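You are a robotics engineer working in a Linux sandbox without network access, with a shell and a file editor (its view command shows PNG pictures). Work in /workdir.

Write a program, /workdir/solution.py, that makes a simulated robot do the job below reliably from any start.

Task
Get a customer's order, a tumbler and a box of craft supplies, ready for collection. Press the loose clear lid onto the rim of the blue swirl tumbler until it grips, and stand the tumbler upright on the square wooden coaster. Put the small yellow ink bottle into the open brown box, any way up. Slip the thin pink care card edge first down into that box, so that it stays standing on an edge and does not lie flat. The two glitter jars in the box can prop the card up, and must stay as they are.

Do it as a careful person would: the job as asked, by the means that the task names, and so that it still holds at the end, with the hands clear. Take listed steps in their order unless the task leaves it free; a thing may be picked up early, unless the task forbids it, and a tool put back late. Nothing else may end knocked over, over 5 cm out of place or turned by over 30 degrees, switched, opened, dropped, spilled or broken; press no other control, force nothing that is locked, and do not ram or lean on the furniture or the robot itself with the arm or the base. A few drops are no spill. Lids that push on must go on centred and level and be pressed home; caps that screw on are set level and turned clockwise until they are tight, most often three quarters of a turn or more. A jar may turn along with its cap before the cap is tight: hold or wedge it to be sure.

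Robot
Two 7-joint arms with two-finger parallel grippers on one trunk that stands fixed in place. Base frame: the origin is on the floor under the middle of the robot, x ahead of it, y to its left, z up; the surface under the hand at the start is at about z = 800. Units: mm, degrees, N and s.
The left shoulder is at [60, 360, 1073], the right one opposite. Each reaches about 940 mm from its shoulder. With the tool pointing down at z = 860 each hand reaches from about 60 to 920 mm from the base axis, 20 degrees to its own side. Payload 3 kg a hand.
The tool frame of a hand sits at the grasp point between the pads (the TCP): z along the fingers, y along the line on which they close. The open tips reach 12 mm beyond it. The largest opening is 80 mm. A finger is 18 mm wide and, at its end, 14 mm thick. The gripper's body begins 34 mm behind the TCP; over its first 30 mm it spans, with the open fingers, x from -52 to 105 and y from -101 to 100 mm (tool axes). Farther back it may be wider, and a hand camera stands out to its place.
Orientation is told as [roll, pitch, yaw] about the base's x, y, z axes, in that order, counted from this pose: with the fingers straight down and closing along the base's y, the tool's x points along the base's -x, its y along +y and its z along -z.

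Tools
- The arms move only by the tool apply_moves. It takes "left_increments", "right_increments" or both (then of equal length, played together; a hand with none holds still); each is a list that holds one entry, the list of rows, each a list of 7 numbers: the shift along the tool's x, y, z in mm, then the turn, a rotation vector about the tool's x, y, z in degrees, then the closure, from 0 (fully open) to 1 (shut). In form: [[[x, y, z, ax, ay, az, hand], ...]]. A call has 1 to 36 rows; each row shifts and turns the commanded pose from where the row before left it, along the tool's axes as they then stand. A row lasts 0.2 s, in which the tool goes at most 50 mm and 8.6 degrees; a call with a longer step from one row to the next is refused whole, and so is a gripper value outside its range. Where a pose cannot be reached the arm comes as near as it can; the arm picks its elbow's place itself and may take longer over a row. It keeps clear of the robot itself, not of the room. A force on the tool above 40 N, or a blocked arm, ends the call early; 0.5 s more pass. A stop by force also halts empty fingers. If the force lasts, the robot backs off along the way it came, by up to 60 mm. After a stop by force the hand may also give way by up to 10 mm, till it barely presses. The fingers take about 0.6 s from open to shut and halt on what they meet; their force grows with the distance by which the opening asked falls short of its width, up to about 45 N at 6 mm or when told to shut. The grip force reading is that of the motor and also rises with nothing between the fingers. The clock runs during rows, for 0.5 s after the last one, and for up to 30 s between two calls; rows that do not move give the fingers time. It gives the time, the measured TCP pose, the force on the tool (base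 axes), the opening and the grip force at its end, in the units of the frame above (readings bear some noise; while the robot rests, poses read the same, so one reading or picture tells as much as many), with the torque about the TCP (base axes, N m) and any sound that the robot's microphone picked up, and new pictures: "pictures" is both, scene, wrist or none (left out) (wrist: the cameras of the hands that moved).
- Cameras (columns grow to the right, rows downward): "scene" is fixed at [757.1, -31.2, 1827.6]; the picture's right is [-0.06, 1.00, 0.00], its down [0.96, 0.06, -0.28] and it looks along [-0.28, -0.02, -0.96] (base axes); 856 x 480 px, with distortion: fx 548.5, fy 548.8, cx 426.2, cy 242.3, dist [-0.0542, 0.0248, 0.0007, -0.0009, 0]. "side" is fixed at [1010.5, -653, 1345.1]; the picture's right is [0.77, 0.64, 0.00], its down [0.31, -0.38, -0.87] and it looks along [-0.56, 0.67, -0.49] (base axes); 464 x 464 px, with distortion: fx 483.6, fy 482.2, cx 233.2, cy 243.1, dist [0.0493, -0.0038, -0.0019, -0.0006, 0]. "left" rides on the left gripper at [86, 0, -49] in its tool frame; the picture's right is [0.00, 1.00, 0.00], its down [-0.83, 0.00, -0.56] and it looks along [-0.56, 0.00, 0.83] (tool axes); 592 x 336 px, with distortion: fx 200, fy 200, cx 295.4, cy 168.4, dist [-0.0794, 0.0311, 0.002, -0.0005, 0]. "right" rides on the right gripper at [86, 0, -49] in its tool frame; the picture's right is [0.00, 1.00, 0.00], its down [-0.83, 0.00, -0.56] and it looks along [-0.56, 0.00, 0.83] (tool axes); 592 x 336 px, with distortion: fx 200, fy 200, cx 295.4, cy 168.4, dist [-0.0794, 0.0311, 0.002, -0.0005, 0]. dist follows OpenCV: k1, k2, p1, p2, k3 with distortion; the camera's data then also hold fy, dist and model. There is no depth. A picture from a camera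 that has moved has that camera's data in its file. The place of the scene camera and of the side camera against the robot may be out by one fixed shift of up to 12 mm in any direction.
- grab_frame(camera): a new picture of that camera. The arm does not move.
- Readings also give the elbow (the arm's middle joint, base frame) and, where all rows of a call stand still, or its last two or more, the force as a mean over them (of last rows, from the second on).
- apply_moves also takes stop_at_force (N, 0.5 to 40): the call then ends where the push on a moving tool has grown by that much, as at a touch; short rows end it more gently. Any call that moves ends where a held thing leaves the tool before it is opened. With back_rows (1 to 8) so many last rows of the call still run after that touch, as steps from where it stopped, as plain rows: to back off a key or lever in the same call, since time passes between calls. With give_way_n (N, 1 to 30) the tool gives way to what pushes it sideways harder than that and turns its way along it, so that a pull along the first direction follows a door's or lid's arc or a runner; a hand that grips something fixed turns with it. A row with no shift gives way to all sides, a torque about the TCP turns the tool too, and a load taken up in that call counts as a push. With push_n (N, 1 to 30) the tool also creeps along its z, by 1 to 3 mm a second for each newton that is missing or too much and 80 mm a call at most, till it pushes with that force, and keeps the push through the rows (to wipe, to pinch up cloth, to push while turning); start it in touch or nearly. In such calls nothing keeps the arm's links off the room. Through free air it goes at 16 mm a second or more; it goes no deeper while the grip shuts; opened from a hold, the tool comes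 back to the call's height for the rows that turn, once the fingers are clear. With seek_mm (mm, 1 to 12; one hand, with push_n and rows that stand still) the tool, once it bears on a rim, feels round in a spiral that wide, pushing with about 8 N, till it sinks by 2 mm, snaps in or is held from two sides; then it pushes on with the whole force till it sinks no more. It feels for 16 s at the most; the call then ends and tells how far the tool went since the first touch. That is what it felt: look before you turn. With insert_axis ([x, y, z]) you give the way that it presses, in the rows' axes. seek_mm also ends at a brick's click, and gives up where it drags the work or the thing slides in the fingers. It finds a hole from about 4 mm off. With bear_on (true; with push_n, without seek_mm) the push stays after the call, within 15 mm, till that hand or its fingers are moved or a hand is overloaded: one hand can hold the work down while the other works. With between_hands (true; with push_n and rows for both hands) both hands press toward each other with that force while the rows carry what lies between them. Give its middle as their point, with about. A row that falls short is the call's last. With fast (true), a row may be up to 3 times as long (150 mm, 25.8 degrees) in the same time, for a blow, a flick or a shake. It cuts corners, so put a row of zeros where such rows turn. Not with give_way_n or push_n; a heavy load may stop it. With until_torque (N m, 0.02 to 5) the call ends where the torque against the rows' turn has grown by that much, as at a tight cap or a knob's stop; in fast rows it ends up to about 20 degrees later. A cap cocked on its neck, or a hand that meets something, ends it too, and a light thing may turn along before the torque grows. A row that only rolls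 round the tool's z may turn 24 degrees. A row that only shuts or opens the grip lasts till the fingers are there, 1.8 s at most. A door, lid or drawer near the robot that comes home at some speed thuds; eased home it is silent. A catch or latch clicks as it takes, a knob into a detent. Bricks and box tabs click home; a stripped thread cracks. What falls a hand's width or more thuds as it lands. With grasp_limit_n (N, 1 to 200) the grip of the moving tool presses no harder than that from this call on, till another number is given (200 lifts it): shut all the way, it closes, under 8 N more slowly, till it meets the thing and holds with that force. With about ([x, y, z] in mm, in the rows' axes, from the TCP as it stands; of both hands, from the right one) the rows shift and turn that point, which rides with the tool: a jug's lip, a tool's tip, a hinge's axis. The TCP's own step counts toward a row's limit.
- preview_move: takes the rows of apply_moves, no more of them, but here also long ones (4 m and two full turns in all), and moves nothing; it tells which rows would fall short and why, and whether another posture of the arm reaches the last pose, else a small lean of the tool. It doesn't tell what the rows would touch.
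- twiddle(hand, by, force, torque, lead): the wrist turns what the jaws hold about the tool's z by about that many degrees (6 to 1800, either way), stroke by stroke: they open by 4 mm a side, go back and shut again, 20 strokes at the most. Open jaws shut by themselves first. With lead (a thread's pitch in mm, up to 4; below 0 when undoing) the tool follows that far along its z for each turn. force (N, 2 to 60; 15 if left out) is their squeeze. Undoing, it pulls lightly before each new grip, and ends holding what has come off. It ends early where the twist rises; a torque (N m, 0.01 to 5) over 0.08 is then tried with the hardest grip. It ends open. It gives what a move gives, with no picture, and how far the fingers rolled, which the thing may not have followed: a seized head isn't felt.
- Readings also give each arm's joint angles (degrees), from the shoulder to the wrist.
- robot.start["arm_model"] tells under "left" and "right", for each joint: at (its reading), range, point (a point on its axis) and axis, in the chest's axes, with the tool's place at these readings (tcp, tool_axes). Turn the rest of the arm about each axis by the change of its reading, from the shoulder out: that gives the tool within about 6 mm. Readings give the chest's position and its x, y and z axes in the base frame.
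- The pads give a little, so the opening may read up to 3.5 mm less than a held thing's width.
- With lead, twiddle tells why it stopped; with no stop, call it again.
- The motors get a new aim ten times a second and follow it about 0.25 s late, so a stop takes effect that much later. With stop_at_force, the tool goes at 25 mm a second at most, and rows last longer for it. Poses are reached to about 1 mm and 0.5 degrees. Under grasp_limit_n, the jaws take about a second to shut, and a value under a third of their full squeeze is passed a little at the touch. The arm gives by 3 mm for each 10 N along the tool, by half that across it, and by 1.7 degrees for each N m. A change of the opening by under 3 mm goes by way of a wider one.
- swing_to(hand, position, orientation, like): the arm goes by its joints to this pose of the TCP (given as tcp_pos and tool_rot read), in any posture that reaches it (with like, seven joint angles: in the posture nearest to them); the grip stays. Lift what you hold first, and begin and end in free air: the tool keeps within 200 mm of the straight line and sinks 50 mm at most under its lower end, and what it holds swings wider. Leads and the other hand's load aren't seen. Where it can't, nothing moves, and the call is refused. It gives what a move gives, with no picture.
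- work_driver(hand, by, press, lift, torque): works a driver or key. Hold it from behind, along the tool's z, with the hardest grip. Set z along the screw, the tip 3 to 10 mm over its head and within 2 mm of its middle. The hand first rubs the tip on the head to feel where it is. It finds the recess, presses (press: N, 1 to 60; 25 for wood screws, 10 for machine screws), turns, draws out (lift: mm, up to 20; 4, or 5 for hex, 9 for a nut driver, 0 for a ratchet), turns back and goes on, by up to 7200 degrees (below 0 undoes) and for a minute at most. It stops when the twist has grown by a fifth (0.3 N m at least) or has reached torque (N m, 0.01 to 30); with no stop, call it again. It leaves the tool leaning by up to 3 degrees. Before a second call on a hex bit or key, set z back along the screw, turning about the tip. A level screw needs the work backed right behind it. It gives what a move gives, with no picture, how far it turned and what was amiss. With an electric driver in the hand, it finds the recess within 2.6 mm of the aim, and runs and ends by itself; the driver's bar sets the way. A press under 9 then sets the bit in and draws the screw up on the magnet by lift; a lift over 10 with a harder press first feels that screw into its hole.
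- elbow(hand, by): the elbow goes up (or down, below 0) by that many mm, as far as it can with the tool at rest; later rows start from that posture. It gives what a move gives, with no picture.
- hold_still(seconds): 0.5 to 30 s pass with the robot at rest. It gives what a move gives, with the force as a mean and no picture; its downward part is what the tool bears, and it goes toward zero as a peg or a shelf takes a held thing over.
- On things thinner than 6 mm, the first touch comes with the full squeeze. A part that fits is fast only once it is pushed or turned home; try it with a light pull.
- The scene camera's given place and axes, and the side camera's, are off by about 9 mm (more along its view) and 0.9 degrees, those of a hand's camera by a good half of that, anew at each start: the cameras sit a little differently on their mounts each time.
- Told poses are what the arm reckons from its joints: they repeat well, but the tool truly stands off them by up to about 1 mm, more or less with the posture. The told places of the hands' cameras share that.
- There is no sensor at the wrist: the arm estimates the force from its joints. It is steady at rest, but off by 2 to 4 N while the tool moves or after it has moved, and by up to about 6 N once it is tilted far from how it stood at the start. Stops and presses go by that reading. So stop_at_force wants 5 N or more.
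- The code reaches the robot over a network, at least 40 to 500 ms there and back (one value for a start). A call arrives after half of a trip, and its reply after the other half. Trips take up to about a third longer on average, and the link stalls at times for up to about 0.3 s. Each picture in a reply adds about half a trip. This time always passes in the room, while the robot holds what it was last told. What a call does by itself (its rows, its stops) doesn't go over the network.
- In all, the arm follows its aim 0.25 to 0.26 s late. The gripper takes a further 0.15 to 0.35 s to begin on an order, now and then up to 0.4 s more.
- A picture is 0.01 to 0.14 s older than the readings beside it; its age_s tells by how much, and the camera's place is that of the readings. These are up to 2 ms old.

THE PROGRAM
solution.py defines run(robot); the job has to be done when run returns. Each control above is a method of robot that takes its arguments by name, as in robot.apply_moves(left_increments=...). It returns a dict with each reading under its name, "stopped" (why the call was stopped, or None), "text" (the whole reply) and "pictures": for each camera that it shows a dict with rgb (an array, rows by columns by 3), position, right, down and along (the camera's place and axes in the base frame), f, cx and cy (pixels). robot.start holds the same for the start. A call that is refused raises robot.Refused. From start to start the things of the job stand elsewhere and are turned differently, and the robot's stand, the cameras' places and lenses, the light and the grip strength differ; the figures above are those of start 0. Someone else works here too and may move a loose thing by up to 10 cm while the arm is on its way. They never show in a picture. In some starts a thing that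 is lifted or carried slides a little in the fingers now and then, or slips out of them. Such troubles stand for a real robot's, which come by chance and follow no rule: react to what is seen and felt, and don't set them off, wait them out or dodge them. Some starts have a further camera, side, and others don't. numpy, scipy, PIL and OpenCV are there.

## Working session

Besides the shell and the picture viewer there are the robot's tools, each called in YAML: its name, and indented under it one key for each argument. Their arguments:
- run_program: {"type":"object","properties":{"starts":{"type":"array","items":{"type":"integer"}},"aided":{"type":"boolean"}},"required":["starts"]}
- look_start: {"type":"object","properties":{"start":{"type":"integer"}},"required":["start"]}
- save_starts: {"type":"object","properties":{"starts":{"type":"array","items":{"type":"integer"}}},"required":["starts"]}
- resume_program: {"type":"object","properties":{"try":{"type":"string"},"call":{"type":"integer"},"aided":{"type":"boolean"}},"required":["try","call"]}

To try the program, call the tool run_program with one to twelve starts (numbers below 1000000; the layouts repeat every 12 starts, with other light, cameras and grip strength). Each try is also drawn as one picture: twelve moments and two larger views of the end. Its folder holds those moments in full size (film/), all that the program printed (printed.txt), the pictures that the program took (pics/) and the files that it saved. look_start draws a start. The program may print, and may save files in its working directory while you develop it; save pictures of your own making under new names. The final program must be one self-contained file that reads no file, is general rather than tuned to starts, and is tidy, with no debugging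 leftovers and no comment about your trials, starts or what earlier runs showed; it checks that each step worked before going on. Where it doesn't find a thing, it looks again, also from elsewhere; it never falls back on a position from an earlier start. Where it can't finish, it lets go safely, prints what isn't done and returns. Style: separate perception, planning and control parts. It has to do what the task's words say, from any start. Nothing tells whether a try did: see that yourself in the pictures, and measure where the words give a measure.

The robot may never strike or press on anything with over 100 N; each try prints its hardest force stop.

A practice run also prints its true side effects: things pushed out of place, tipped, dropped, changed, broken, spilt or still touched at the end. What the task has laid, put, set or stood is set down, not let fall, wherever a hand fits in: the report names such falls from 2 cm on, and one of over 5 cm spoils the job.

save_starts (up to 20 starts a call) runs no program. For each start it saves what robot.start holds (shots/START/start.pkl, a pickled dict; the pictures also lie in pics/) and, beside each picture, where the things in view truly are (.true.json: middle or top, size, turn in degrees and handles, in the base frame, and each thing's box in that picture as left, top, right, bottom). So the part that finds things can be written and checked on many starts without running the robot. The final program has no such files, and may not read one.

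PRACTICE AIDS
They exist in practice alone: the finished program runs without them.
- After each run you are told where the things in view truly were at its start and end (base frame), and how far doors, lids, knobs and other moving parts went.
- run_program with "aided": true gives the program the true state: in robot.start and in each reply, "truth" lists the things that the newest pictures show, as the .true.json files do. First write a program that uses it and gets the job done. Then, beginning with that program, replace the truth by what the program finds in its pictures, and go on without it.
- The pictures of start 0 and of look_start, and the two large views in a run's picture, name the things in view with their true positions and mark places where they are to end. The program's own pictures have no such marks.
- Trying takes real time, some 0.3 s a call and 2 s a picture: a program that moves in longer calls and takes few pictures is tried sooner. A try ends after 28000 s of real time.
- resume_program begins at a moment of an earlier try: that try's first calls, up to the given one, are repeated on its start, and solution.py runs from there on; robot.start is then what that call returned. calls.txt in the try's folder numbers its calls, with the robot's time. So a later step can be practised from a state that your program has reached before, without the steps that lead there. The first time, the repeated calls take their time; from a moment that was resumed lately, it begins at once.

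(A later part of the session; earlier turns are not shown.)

View /workdir/dev/scenes0.png

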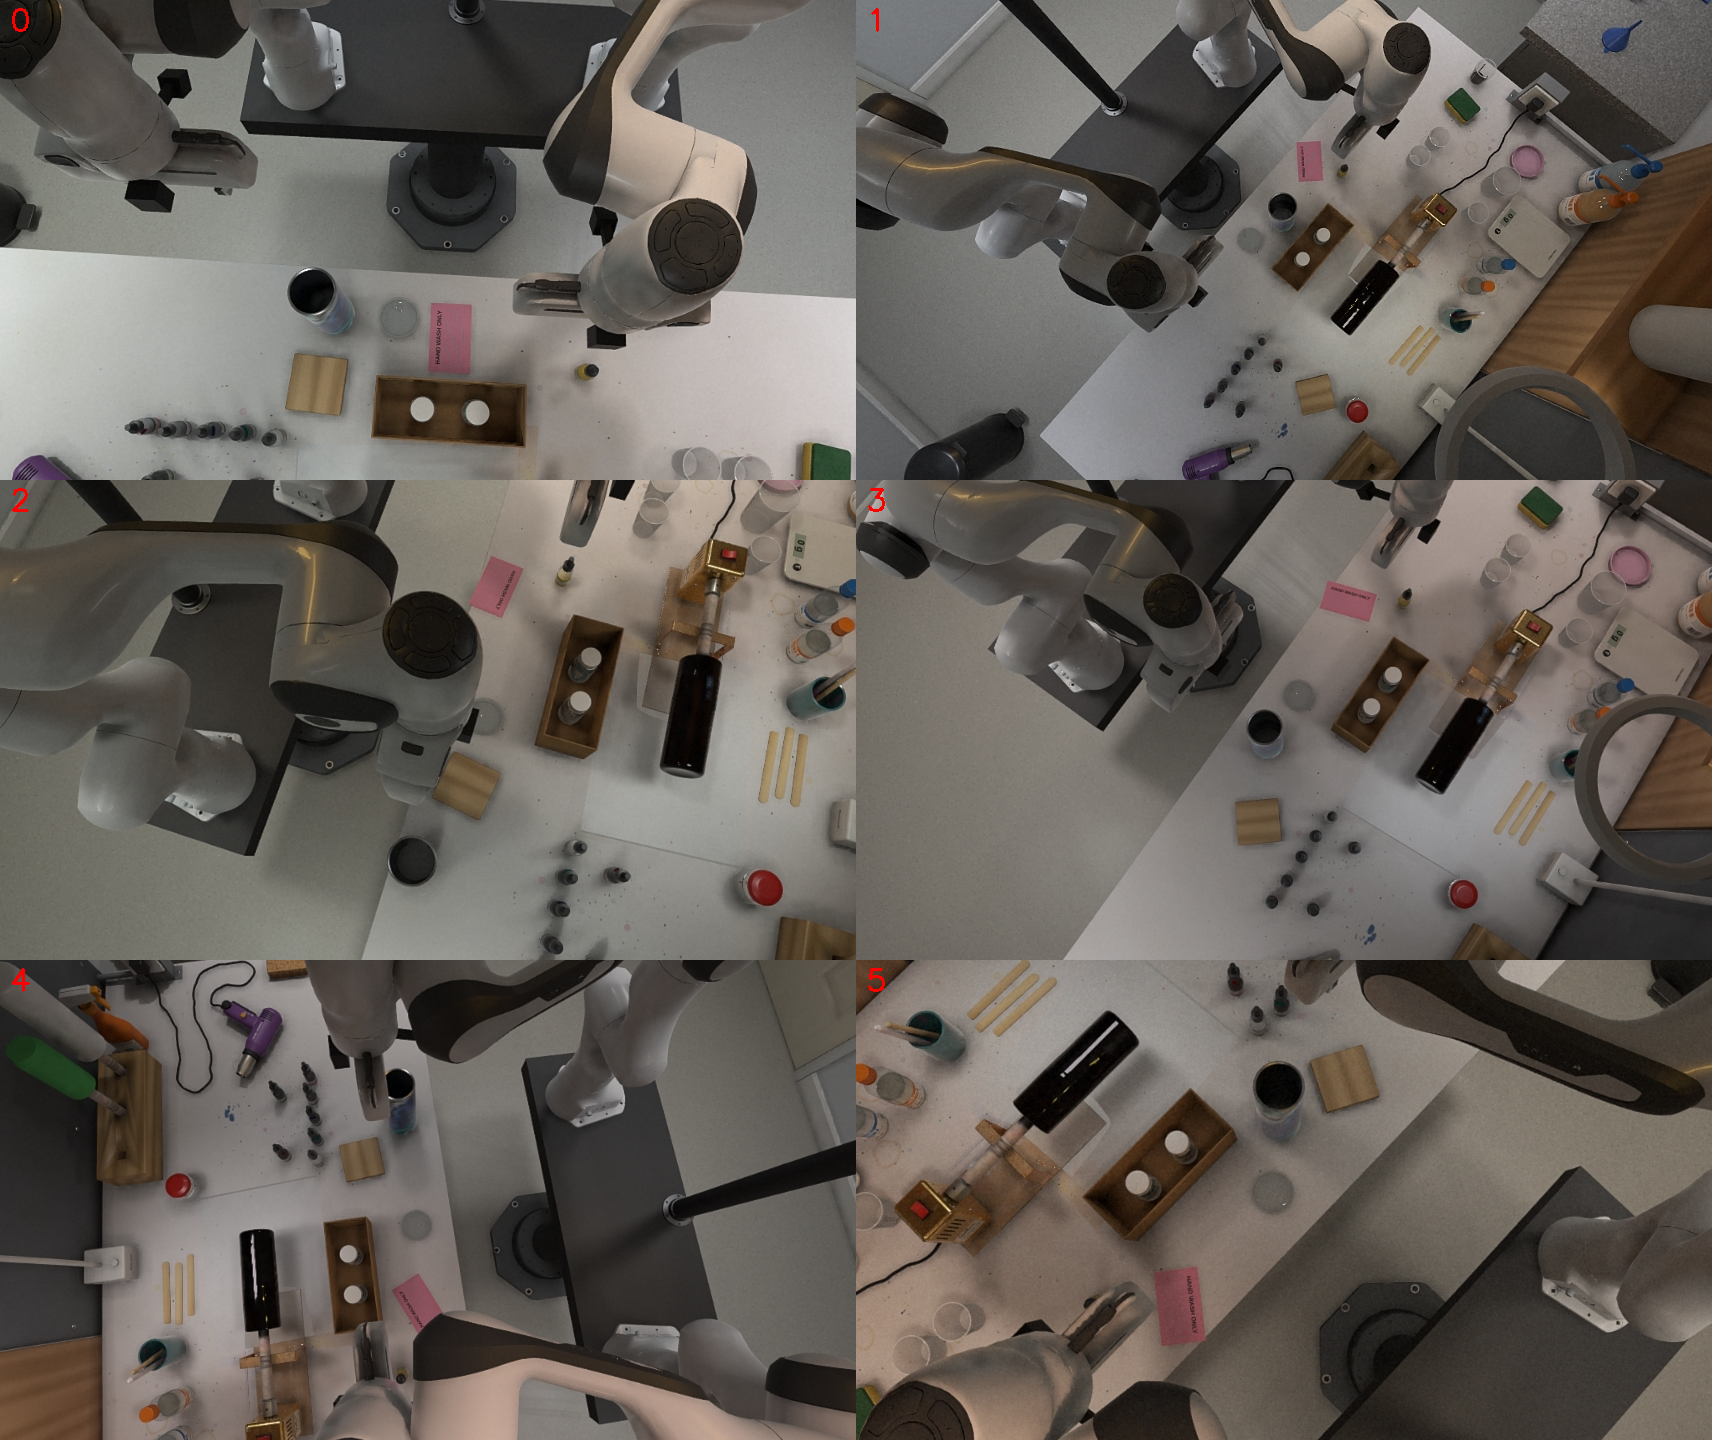

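View /workdir/dev/scenes1.png

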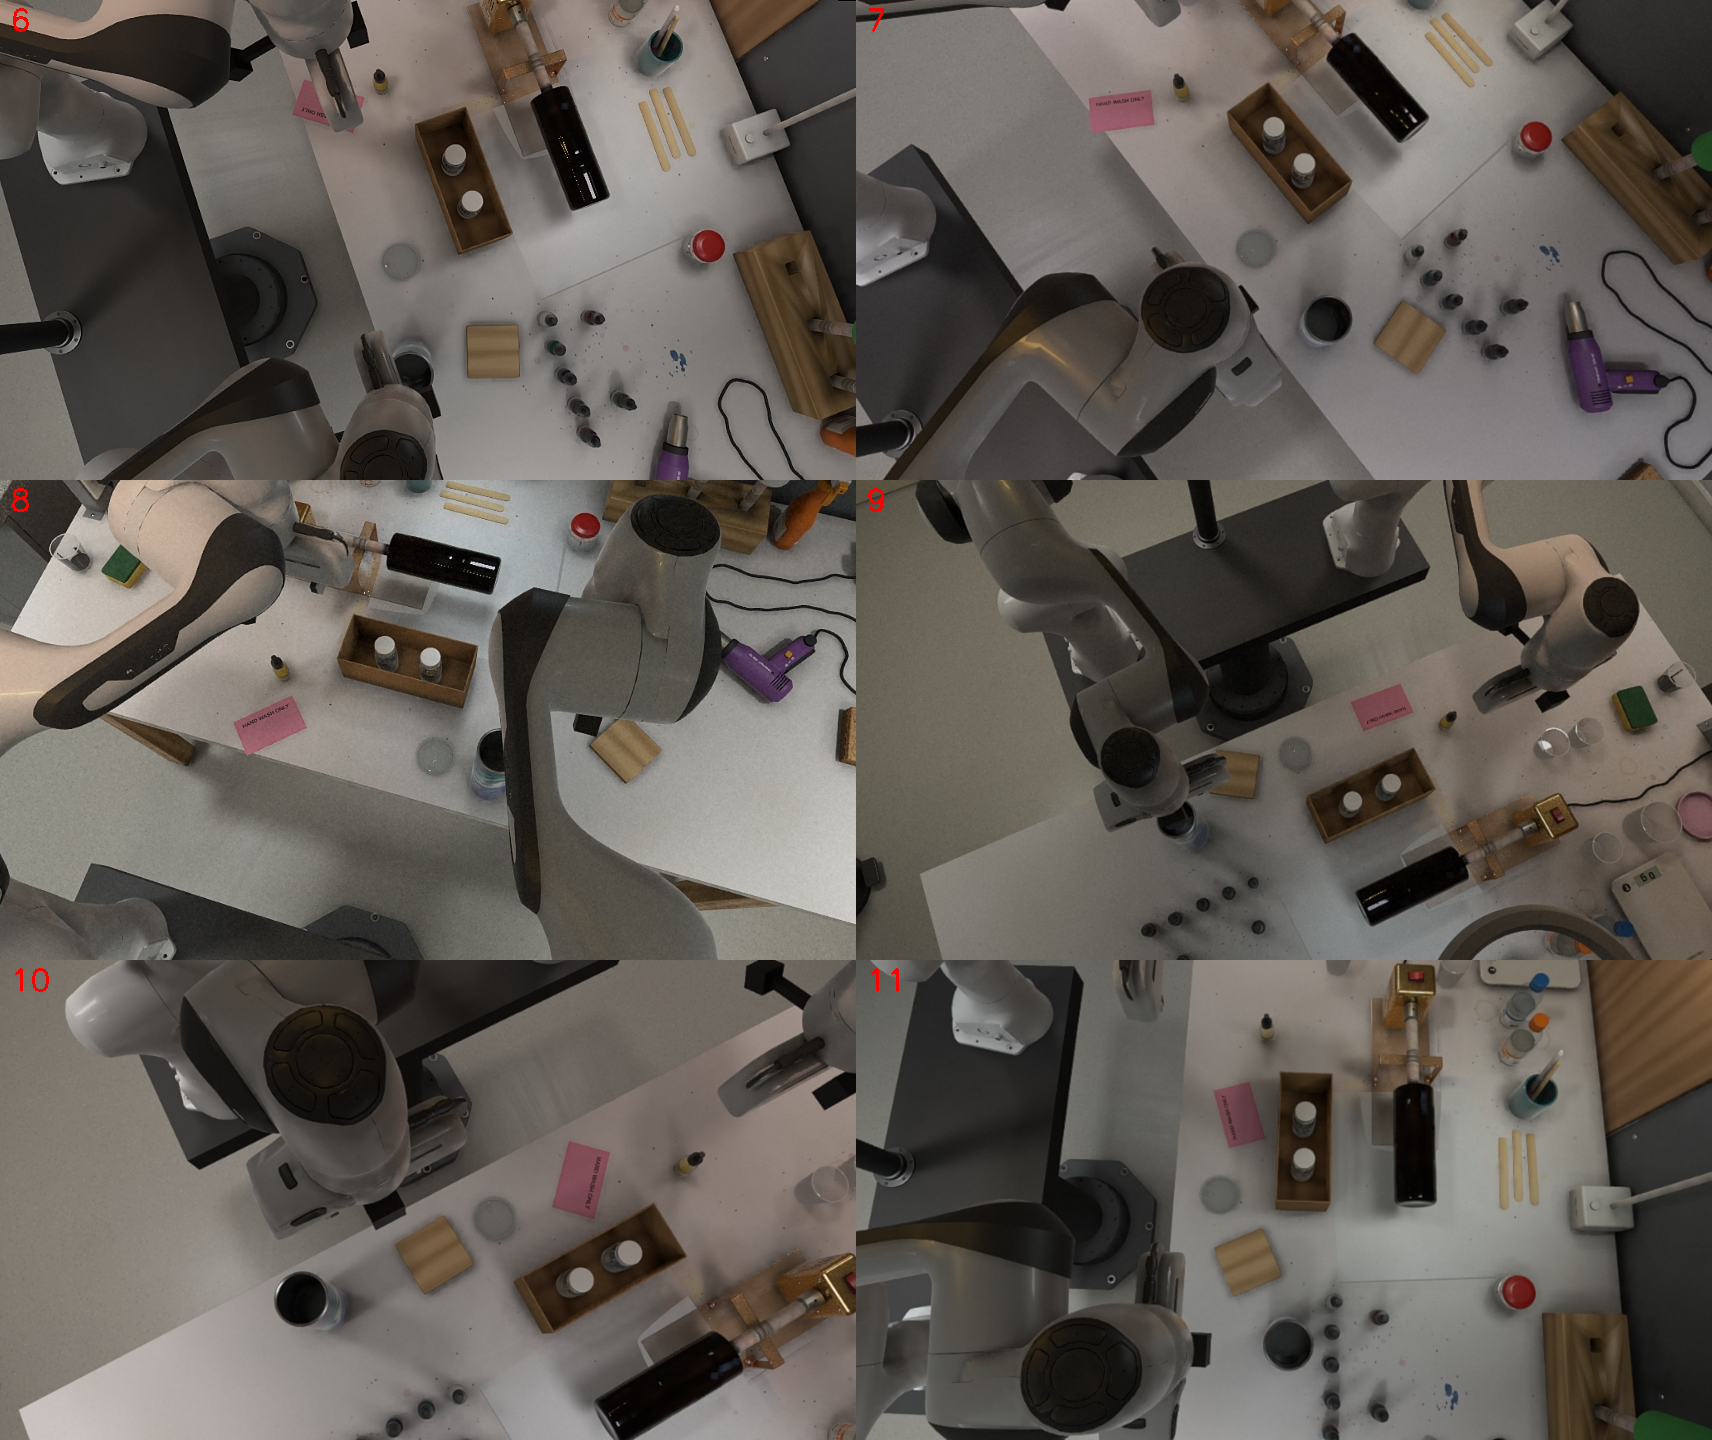

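```bash
cd /workdir; cat > dev/lib0.py <<'E'
import numpy as np, pickle, time
from scipy.spatial.transform import Rotation as Rot
R0=np.diag([-1.,1,-1])
def rpy(r,p,y): return Rot.from_euler('xyz',[r,p,y],degrees=True).as_matrix()@R0
def torpy(R): return Rot.from_matrix(R@R0).as_euler('xyz',degrees=True)
class Arm:
    def __init__(s,robot,side):
        s.robot=robot; s.side=side; s.grip=0.; s.take(robot.start)
        s.grip=1-robot.start[side+'_width']/80 if robot.start[side+'_grip_force']<3 else 1
        s.grip=min(1,max(0,s.grip))
    def take(s,r):
        s.r=r; s.p=np.array(r[s.side+'_tcp_pos']); s.R=rpy(*r[s.side+'_tool_rot']); s.w=r[s.side+'_width']; s.f=np.array(r[s.side+'_force']); s.q=r[s.side+'_joint angles']
    def rows(s,p,R,step=40,ang=7):
        p=np.array(p,float); w=Rot.from_matrix(s.R.T@R).as_rotvec()
        n=int(max(1,np.ceil(np.linalg.norm(p-s.p)/step),np.ceil(np.degrees(np.linalg.norm(w))/ang)))
        out=[];Rc=s.R
        for i in range(n):
            out.append([*map(float,Rc.T@(p-s.p)/n),*map(float,np.degrees(w)/n),float(s.grip)]); Rc=Rc@Rot.from_rotvec(w/n).as_matrix()
        return out
    def call(s,rows,**kw):
        r=s.robot.apply_moves(**{s.side+'_increments':[rows]},**kw); s.take(r); s.show(); return r
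    def show(s):
        r=s.r; print(s.side,'t',r['time_s'],s.p,r[s.side+'_tool_rot'],'F',s.f,'T',r[s.side+'_ft_torque'],'w',s.w,r[s.side+'_grip_force'],'q',s.q,r['stopped'],[ (k,v) for k,v in r.items() if 'sound' in k or 'heard' in k])
    def move(s,p,R=None,step=40,ang=7,**kw):
        rows=s.rows(p,s.R if R is None else R,step,ang)
        while len(rows)>36:
            s.call(rows[:36]); rows=rows[36:]
        return s.call(rows,**kw)
    def setw(s,w,**kw):
        s.grip=1-w/80
        return s.call([[0,0,0,0,0,0,s.grip]],**kw)
    def swing(s,p,R,like=None):
        kw={} if like is None else {'like':list(map(float,like))}
        r=s.robot.swing_to(hand=s.side,position=list(map(float,p)),orientation=list(map(float,torpy(R))),**kw); s.take(r); s.show(); return r
def truth(r,name):
    for t in r['truth']:
        if t['name']==name: return t
E
cat dev/lib0.py > solution.py; cat >> solution.py <<'E'
def run(robot):
    print(type(robot.start['truth']), robot.start.keys())
    L=Arm(robot,'left'); Rr=Arm(robot,'right')
    r=Rr.move([590,-100,1150],rpy(0,0,0),pictures='wrist'); print(r['text']); print(r.keys())
    Rr.move([590,-60,1090],rpy(0,0,90))
    Rr.move([590,-100,900],rpy(0,0,90),pictures='wrist')
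    Rr.move([590,-100,840],rpy(0,0,90),pictures='both')
    Rr.move([590,-100,900],rpy(0,0,90))
    Rr.move([590,-60,1100],rpy(0,0,90))
    Rr.move([591,-220,1100],rpy(0,0,0),pictures='wrist')
    Rr.move([591,-220,1045],rpy(0,0,0),pictures='both')
    Rr.move([660,-220,1045],rpy(0,30,0),pictures='wrist')
    Rr.move([560,-300,1200],rpy(0,0,0))
    L.move([620,0,950],rpy(0,0,0),pictures='wrist')
    L.move([750,0,1000],rpy(0,0,0),pictures='wrist')
    L.move([670,240,950],rpy(0,0,0),pictures='wrist')
    L.setw(0,pictures='wrist')
    L.setw(40,pictures='both')
    r=robot.preview_move(left_increments=[[[0,0,0,0,-80,0,0]]]); print(r)
    r=robot.grab_frame(camera='side'); print(r['text'], r.keys())
E
```

```text
(no output)
```

run_program:
  starts: [0]
  aided: true

```text
start 0: the program ran to its end; ended at 30 s after 17 calls; force stops 0; side effects: none; picture: runs/002_start0/film.png
truly, at the start (base frame, mm): blue swirl tumbler middle [591.0, -220.0, 908.0], turned 148.0 degrees; wooden coaster middle [719.0, -238.0, 806.0], turned -3.0 degrees; yellow ink bottle middle [670.0, 240.0, 843.0], turned 0.0 degrees; packing box middle [750.0, 0.0, 844.0], turned -90.0 degrees; care card middle [620.0, -3.0, 801.0], turned -179.0 degrees; gift carton top [750.0, 0.0, 804.0], turned -90.0 degrees; ink bottle cap middle [670.0, 240.0, 873.0], turned 0.0 degrees; lid middle [750.0, 45.0, 887.0], turned -90.0 degrees; lid middle [750.0, -45.0, 887.0], turned -90.0 degrees; glitter jar middle [750.0, 45.0, 847.0], turned -90.0 degrees; glitter jar middle [750.0, -45.0, 847.0], turned -90.0 degrees; turner switch middle [950.0, 304.0, 941.0], turned to -12.0 degrees (shut -12.0, open 12.0); tumbler lid middle [590.0, -100.0, 807.0], turned -90.0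 degrees; drive socket middle [950.0, 253.0, 896.0], turned to 0.0 degrees (shut 0.0, open 360.0); turner arm middle [950.0, 95.0, 896.0], turned 90.0 degrees
truly, at the end (base frame, mm): blue swirl tumbler middle [591.0, -220.0, 908.0], turned 148.0 degrees; wooden coaster middle [719.0, -238.0, 806.0], turned -3.0 degrees; yellow ink bottle middle [670.0, 240.0, 843.0], turned 0.0 degrees; packing box middle [750.0, 0.0, 844.0], turned -90.0 degrees; care card middle [620.0, -3.0, 801.0], turned -179.0 degrees; gift carton top [750.0, 0.0, 804.0], turned -90.0 degrees; ink bottle cap middle [670.0, 240.0, 873.0], turned 0.0 degrees; lid middle [750.0, 45.0, 887.0], turned -90.0 degrees; glitter jar middle [750.0, 45.0, 847.0], turned -90.0 degrees; mixing cup middle [815.0, 420.0, 833.0], turned -94.0 degrees; drive socket middle [950.0, 253.0, 896.0], turned to 0.0 degrees (shut 0.0, open 360.0); turner switch middle [950.0, 304.0, 941.0], turned to -12.0 degrees (shut -12.0, open 12.0); lid middle [750.0, -45.0, 887.0], turned -90.0 degrees; cup turner middle [949.0, 183.0, 869.0], turned -90.0 degrees; glitter jar middle [750.0, -45.0, 847.0], turned -90.0 degrees; mixing cup middle [825.0, 505.0, 833.0], turned -108.0 degrees
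truly, parts that move: turner switch turns from -12 (shut) to 12 (open) degrees: -12 at the start, -12 to -12 on the way, -12 at the end; drive socket turns from 0 (shut) to 360 (open) degrees: 0 at the start, 0 to 0 on the way, 0 at the end
nd would fall short': 'row 1 (row 1: joint 5, 7 at its end (1 is at the shoulder); short by 1.0 mm and 6.0 degrees; another posture of the arm reaches the last pose)', 'truth': [{'name': 'blue swirl tumbler', 'centre': [591.0, -220.0, 908.0], 'size': [74.0, 74.0, 217.0], 'yaw': 148.0, 'tilt': 0, 'foot_top_z': [800.0, 1017.0]}, {'name': 'wooden coaster', 'centre': [719.0, -238.0, 806.0], 'size': [100.0, 100.0, 12.0], 'yaw': -3.0, 'tilt': 0, 'foot_top_z': [800.0, 812.0]}, {'name': 'yellow ink bottle', 'centre': [670.0, 240.0, 843.0], 'size': [29.0, 29.0, 86.0], 'yaw': 0.0, 'tilt': 0, 'foot_top_z': [800.0, 886.0]}, {'name': 'packing box', 'centre': [750.0, 0.0, 844.0], 'size': [250.0, 100.0, 88.0], 'yaw': -90.0, 'tilt': 0, 'foot_top_z': [800.0, 888.0]}, {'name': 'care card', 'centre': [620.0, -3.0, 801.0], 'size': [127.0, 76.0, 2.0], 'yaw': -179.0, 'tilt': 0, 'foot_top_z': [800.0, 802.0]}, {'name': 'gift carton', 'top': [750.0, 0.0, 804.0], 'size': [244.0, 94.0], 'yaw': -90.0}, {'name': 'ink bottle cap', 'centre': [670.0, 240.0, 873.0], 'size': [22.0, 21.0, 34.0], 'yaw': 0.0, 'tilt': 0, 'foot_top_z': [856.0, 890.0]}, {'name': 'lid', 'centre': [750.0, 45.0, 887.0], 'size': [38.0, 38.0, 13.0], 'yaw': -90.0, 'tilt': 0, 'foot_top_z': [880.0, 893.0]}, {'name': 'glitter jar', 'centre': [750.0, 45.0, 847.0], 'size': [44.0, 44.0, 86.0], 'yaw': -90.0, 'tilt': 0, 'foot_top_z': [804.0, 890.0]}, {'name': 'mixing cup', 'centre': [815.0, 420.0, 833.0], 'size': [62.0, 60.0, 66.0], 'yaw': -94.0, 'tilt': 0, 'foot_top_z': [800.0, 866.0]}, {'name': 'drive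 socket', 'centre': [950.0, 253.0, 896.0], 'moves': 'turns', 'axis': [0.0, -1.0, 0.0], 'pivot': [950.0, 255.0, 896.0], 'now': 0.0, 'shut_open': [0.0, 360.0]}, {'name': 'lid', 'centre': [750.0, -45.0, 887.0], 'size': [38.0, 38.0, 13.0], 'yaw': -90.0, 'tilt': 0, 'foot_top_z': [880.0, 893.0]}, {'name': 'cup turner', 'centre': [949.0, 183.0, 869.0], 'size': [337.0, 123.0, 139.0], 'yaw': -90.0, 'tilt': 0, 'foot_top_z': [800.0, 938.0]}, {'name': 'glitter jar', 'centre': [750.0, -45.0, 847.0], 'size': [44.0, 44.0, 86.0], 'yaw': -90.0, 'tilt': 0, 'foot_top_z': [804.0, 890.0]}, {'name': 'mixing cup', 'centre': [825.0, 505.0, 833.0], 'size': [62.0, 60.0, 66.0], 'yaw': -108.0, 'tilt': 0, 'foot_top_z': [800.0, 866.0]}, {'name': 'turner arm', 'centre': [950.0, 95.0, 896.0], 'size': [65.0, 65.0, 334.0], 'yaw': 90.0, 'tilt': 90, 'foot_top_z': [863.0, 929.0]}], 'pictures': {}}
taken dict_keys(['stopped', 'text', 'taken', 'truth', 'pictures'])
```

```bash
cd /workdir; ls -R runs/002_start0 | head -80; cut -c1-400 runs/002_start0/printed.txt; cat runs/002_start0/calls.txt | cut -c1-200
```

```text
runs/002_start0:
calls.txt
film
film.png
pics
printed.txt
solution.py

runs/002_start0/film:
00_0s.png
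01_5s.png
02_5s.png
03_8s.png
04_14s.png
05_16s.png
06_16s.png
07_22s.png
08_28s.png
09_29s.png
10_29s.png
11_30s.png

runs/002_start0/pics:
000_left.json
000_left.png
000_right.json
000_right.png
000_scene.json
000_scene.png
000_side.json
000_side.png
001_right.json
001_right.png
004_right.json
004_right.png
005_right.json
005_right.png
005_scene.json
005_scene.png
008_right.json
008_right.png
010_right.json
010_right.png
010_scene.json
010_scene.png
011_right.json
011_right.png
013_left.json
013_left.png
015_left.json
015_left.png
016_left.json
016_left.png
017_left.json
017_left.png
019_left.json
019_left.png
019_scene.json
019_scene.png
021_side.json
021_side.png
<class 'list'> dict_keys(['stopped', 'text', 'time_s', 'left_tcp_pos', 'left_tool_rot', 'left_force', 'left_ft_torque', 'left_width', 'left_grip_force', 'left_joint angles', 'left_elbow', 'right_tcp_pos', 'right_tool_rot', 'right_force', 'right_ft_torque', 'right_width', 'right_grip_force', 'right_joint angles', 'right_elbow', 'chest position', 'chest axes', 'truth', 'pictures', 'arm_model'])
right t 2.0 [ 590.4  -99.7 1149.8] [-0.1, 0.1, -0.1] F [0.1 0.6 0.1] T [-0.02, -0.11, -0.03] w 80.0 0.1 q [11.9, 5.5, 15.0, 100.2, -1.6, 74.7, 27.3] None []
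time_s: 2.0
left_tcp_pos: [620.8, 154.8, 1157.1]
left_tool_rot: [0.0, 0.0, 0.0]
left_force: [-0.3, -1.2, 0.0]
left_ft_torque: [0.03, -0.01, -0.04]
left_width: 80.0
left_grip_force: 0.0
left_joint angles: [15.4, 6.3, 4.9, 97.8, -0.6, 75.8, 20.4]
left_elbow: [170.1, 322.1, 1378.0]
right_tcp_pos: [590.4, -99.7, 1149.8]
right_tool_rot: [-0.1, 0.1, -0.1]
right_force: [0.1, 0.6, 0.1]
right_ft_torque: [-0.02, -0.11, -0.03]
right_width: 80.0
right_grip_force: 0.1
right_joint angles: [11.9, 5.5, 15.0, 100.2, -1.6, 74.7, 27.3]
right_elbow: [163.2, -317.0, 1380.1]
right joints allow a turn about the tool's z of: [90.0, -230.0]
chest position: [-0.3, -0.3, 1073.1]
chest axes: [[1.0, 0.0001, 0.0002], [-0.0001, 1.0, 0.0002], [-0.0002, -0.0002, 1.0]]
dict_keys(['stopped', 'text', 'time_s', 'left_tcp_pos', 'left_tool_rot', 'left_force', 'left_ft_torque', 'left_width', 'left_grip_force', 'left_joint angles', 'left_elbow', 'right_tcp_pos', 'right_tool_rot', 'right_force', 'right_ft_torque', 'right_width', 'right_grip_force', 'right_joint angles', 'right_elbow', "right joints allow a turn about the tool's z of", 'chest position', 'chest axes', 'tr
right t 5.4 [ 590.   -60.8 1090.6] [-0.2, 0.2, 90.2] F [-0.9  0.9  0.4] T [-0.09, -0.16, 0.09] w 80.0 0.0 q [10.1, 10.3, 20.9, 103.2, -4.2, 67.2, -57.9] None []
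right t 7.0 [588.7 -97.9 899.4] [0.0, -0.2, 90.0] F [-1.5  0.3  0.6] T [-0.05, -0.21, 0.1] w 80.0 0.0 q [9.1, 21.3, 17.6, 118.4, -9.3, 41.5, -57.4] None []
right t 8.1 [ 590.  -100.9  840.5] [0.0, -0.1, 90.0] F [-0.7  0.   1.3] T [-0.03, -0.19, 0.04] w 80.0 0.1 q [10.3, 28.0, 15.6, 118.4, -12.5, 35.1, -55.6] None []
right t 9.3 [ 590.6 -100.3  899. ] [0.0, -0.2, 89.9] F [-1.1  0.7 -1.2] T [-0.15, -0.06, -0.03] w 80.0 0.0 q [8.7, 21.4, 17.8, 118.3, -9.4, 41.5, -57.5] None []
right t 11.2 [ 589.9  -58.4 1100.4] [0.0, 0.2, 89.9] F [-0.5  2.  -0.1] T [-0.16, 0.04, 0.04] w 80.0 0.1 q [9.9, 10.3, 21.4, 101.7, -4.2, 68.9, -57.5] None []
right t 14.4 [ 591.5 -220.4 1100.5] [0.1, 0.2, -0.3] F [ 0.   1.2 -0.2] T [-0.11, -0.02, 0.01] w 80.0 0.0 q [3.4, -0.8, 11.2, 115.0, 0.3, 65.9, 14.8] None []
right t 15.7 [ 591.1 -219.8 1043.9] [0.0, -0.1, 0.5] F [0.5 0.3 1.9] T [-0.04, 0.09, 0.05] w 80.0 0.0 q [3.6, 1.8, 11.3, 120.5, -0.4, 57.6, 14.6] None []
right t 17.7 [ 660.3 -220.3 1044.9] [0.0, 29.9, 0.0] F [-1.4 -1.1 -0.1] T [0.12, -0.13, 0.06] w 80.0 0.1 q [4.0, 35.1, 10.2, 70.1, 1.1, 104.4, 14.0] None []
right t 20.3 [ 560.9 -298.4 1201.1] [-0.3, 0.2, -0.1] F [-1.2 -0.3 -0.2] T [0.03, -0.21, 0.0] w 80.0 0.1 q [-1.2, -10.4, 7.6, 111.0, 1.1, 79.5, 6.1] None []
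left t 22.4 [ 6.205e+02 -3.000e-01  9.506e+02] [0.1, 0.0, 0.0] F [-0.5  0.4  0.2] T [-0.15, 0.07, 0.0] w 80.0 0.0 q [25.0, 27.8, 8.9, 98.3, -5.2, 54.4, 35.9] None []
left t 23.9 [7.4950e+02 8.0000e-01 1.0009e+03] [0.0, 0.1, 0.0] F [-0.4 -0.2  0.2] T [0.01, -0.05, -0.14] w 80.0 0.1 q [23.9, 51.1, 6.9, 51.2, -5.4, 78.0, 29.4] None []
left t 26.0 [670.5 240.7 948.3] [-0.1, -0.1, -0.1] F [ 1.2 -0.8  0.8] T [0.08, 0.17, 0.05] w 80.0 0.0 q [7.1, 20.4, 4.3, 109.9, -1.8, 49.6, 12.1] None []
left t 27.8 [670.5 239.8 948. ] [0.0, 0.0, 0.0] F [1.  0.4 0.7] T [-0.07, 0.23, 0.03] w 0.0 34.7 q [7.2, 20.5, 4.2, 109.8, -1.9, 49.7, 12.4] None []
left t 29.1 [670.5 239.8 948. ] [0.0, 0.0, 0.0] F [ 0.8 -0.2  0.5] T [-0.01, 0.22, 0.06] w 40.2 0.2 q [7.2, 20.5, 4.2, 109.8, -1.9, 49.7, 12.4] None []
{'stopped': None, 'text': 'left hand would fall short: row 1 (row 1: joint 5, 7 at its end (1 is at the shoulder); short by 1.0 mm and 6.0 degrees; another posture of the arm reaches the last pose)', 'left hand would fall short': 'row 1 (row 1: joint 5, 7 at its end (1 is at the shoulder); short by 1.0 mm and 6.0 degrees; another posture of the arm reaches the last pose)', 'truth': [{'name': 'blue
taken dict_keys(['stopped', 'text', 'taken', 'truth', 'pictures'])
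1 2.0 s apply_moves
2 5.4 s apply_moves
3 7.0 s apply_moves
4 8.1 s apply_moves
5 9.3 s apply_moves
6 11.2 s apply_moves
7 14.4 s apply_moves
8 15.7 s apply_moves
9 17.7 s apply_moves
10 20.3 s apply_moves
11 22.4 s apply_moves
12 23.9 s apply_moves
13 26.0 s apply_moves
14 27.8 s apply_moves
15 29.1 s apply_moves
16 29.4 s preview_move
17 29.5 s grab_frame
```

View /workdir/runs/002_start0/film.png

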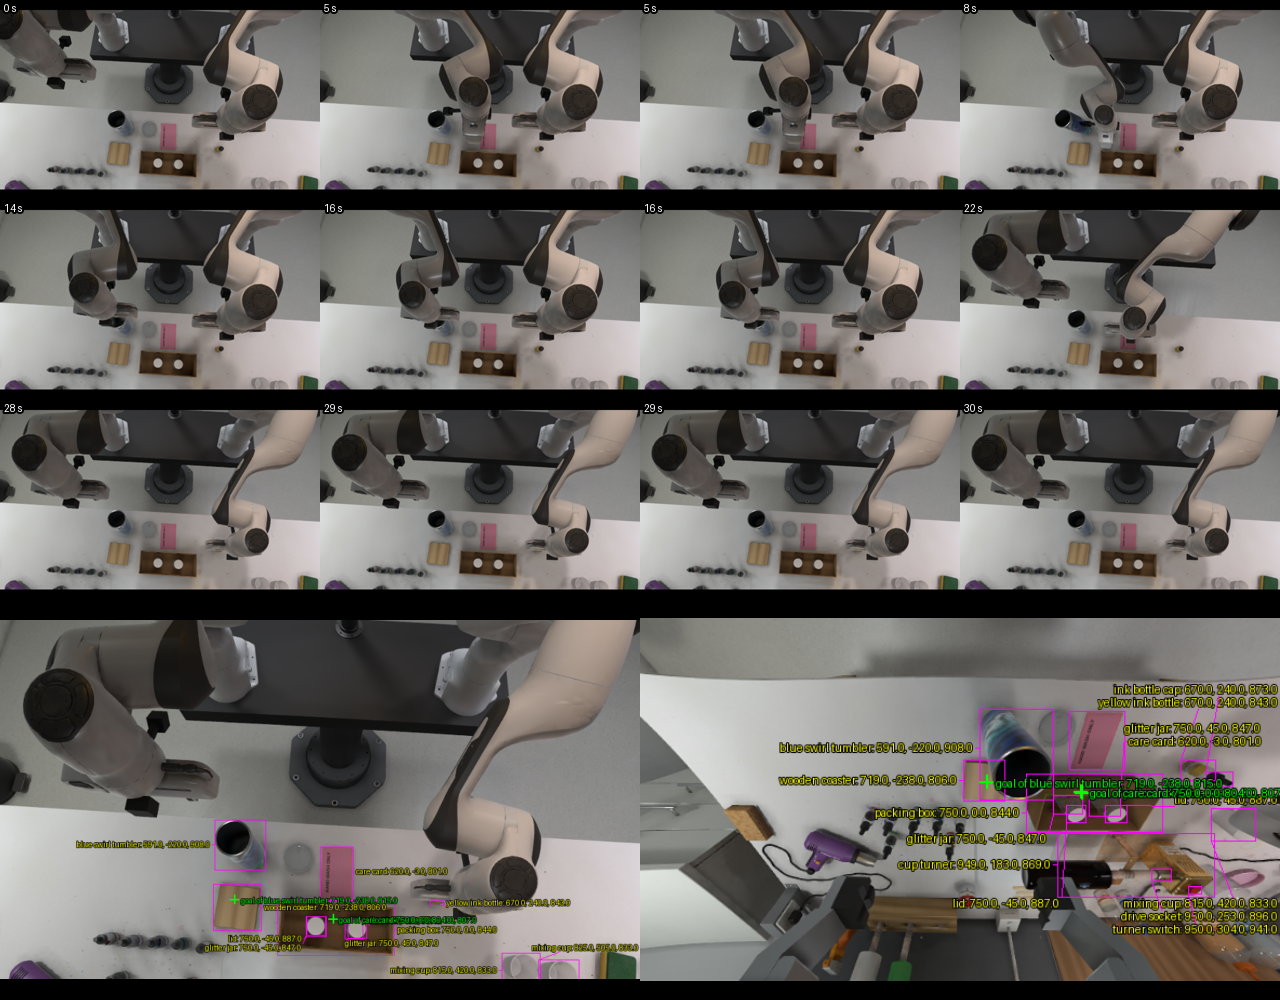

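```bash
cd /workdir; cat > dev/mont.py <<'E'
import sys, cv2, numpy as np, os
out=sys.argv[1]; cols=int(sys.argv[2]); W=int(sys.argv[3]); fs=sys.argv[4:]
ims=[]
for f in fs:
    im=cv2.imread(f); h=int(im.shape[0]*W/im.shape[1]); im=cv2.resize(im,(W,h),interpolation=cv2.INTER_CUBIC if W>im.shape[1] else cv2.INTER_AREA)
    lab=f.replace('runs/','').replace('/pics','').replace('.png','')
    cv2.putText(im,lab,(5,16),0,.5,(0,255,255),1); ims.append(im)
H=max(i.shape[0] for i in ims)
ims=[np.vstack([i,np.zeros((H-i.shape[0],W,3),np.uint8)]) for i in ims]
while len(ims)%cols: ims.append(np.zeros_like(ims[0]))
cv2.imwrite(out,np.vstack([np.hstack(ims[i:i+cols]) for i in range(0,len(ims),cols)]))
E
P=runs/002_start0/pics; python3 dev/mont.py dev/m.png 2 888 $P/001_right.png $P/004_right.png $P/005_right.png $P/008_right.png $P/010_right.png $P/011_right.png;  python3 dev/mont.py dev/m2.png 2 888 $P/013_left.png $P/015_left.png $P/016_left.png $P/017_left.png $P/019_left.png $P/005_scene.png; cat $P/005_right.json
```

```text
{"position": [590.2, -186.6, 889.0], "right": [-1.0, 0.0012, 0.0023], "down": [0.0022, 0.8264, 0.5631], "along": [-0.0012, 0.5631, -0.8264], "f": 200.0, "cx": 295.4, "cy": 168.4, "fy": 200.0, "dist": [-0.0794, 0.0311, 0.002, -0.0005, 0], "model": "radial", "age_s": 0.041}
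```

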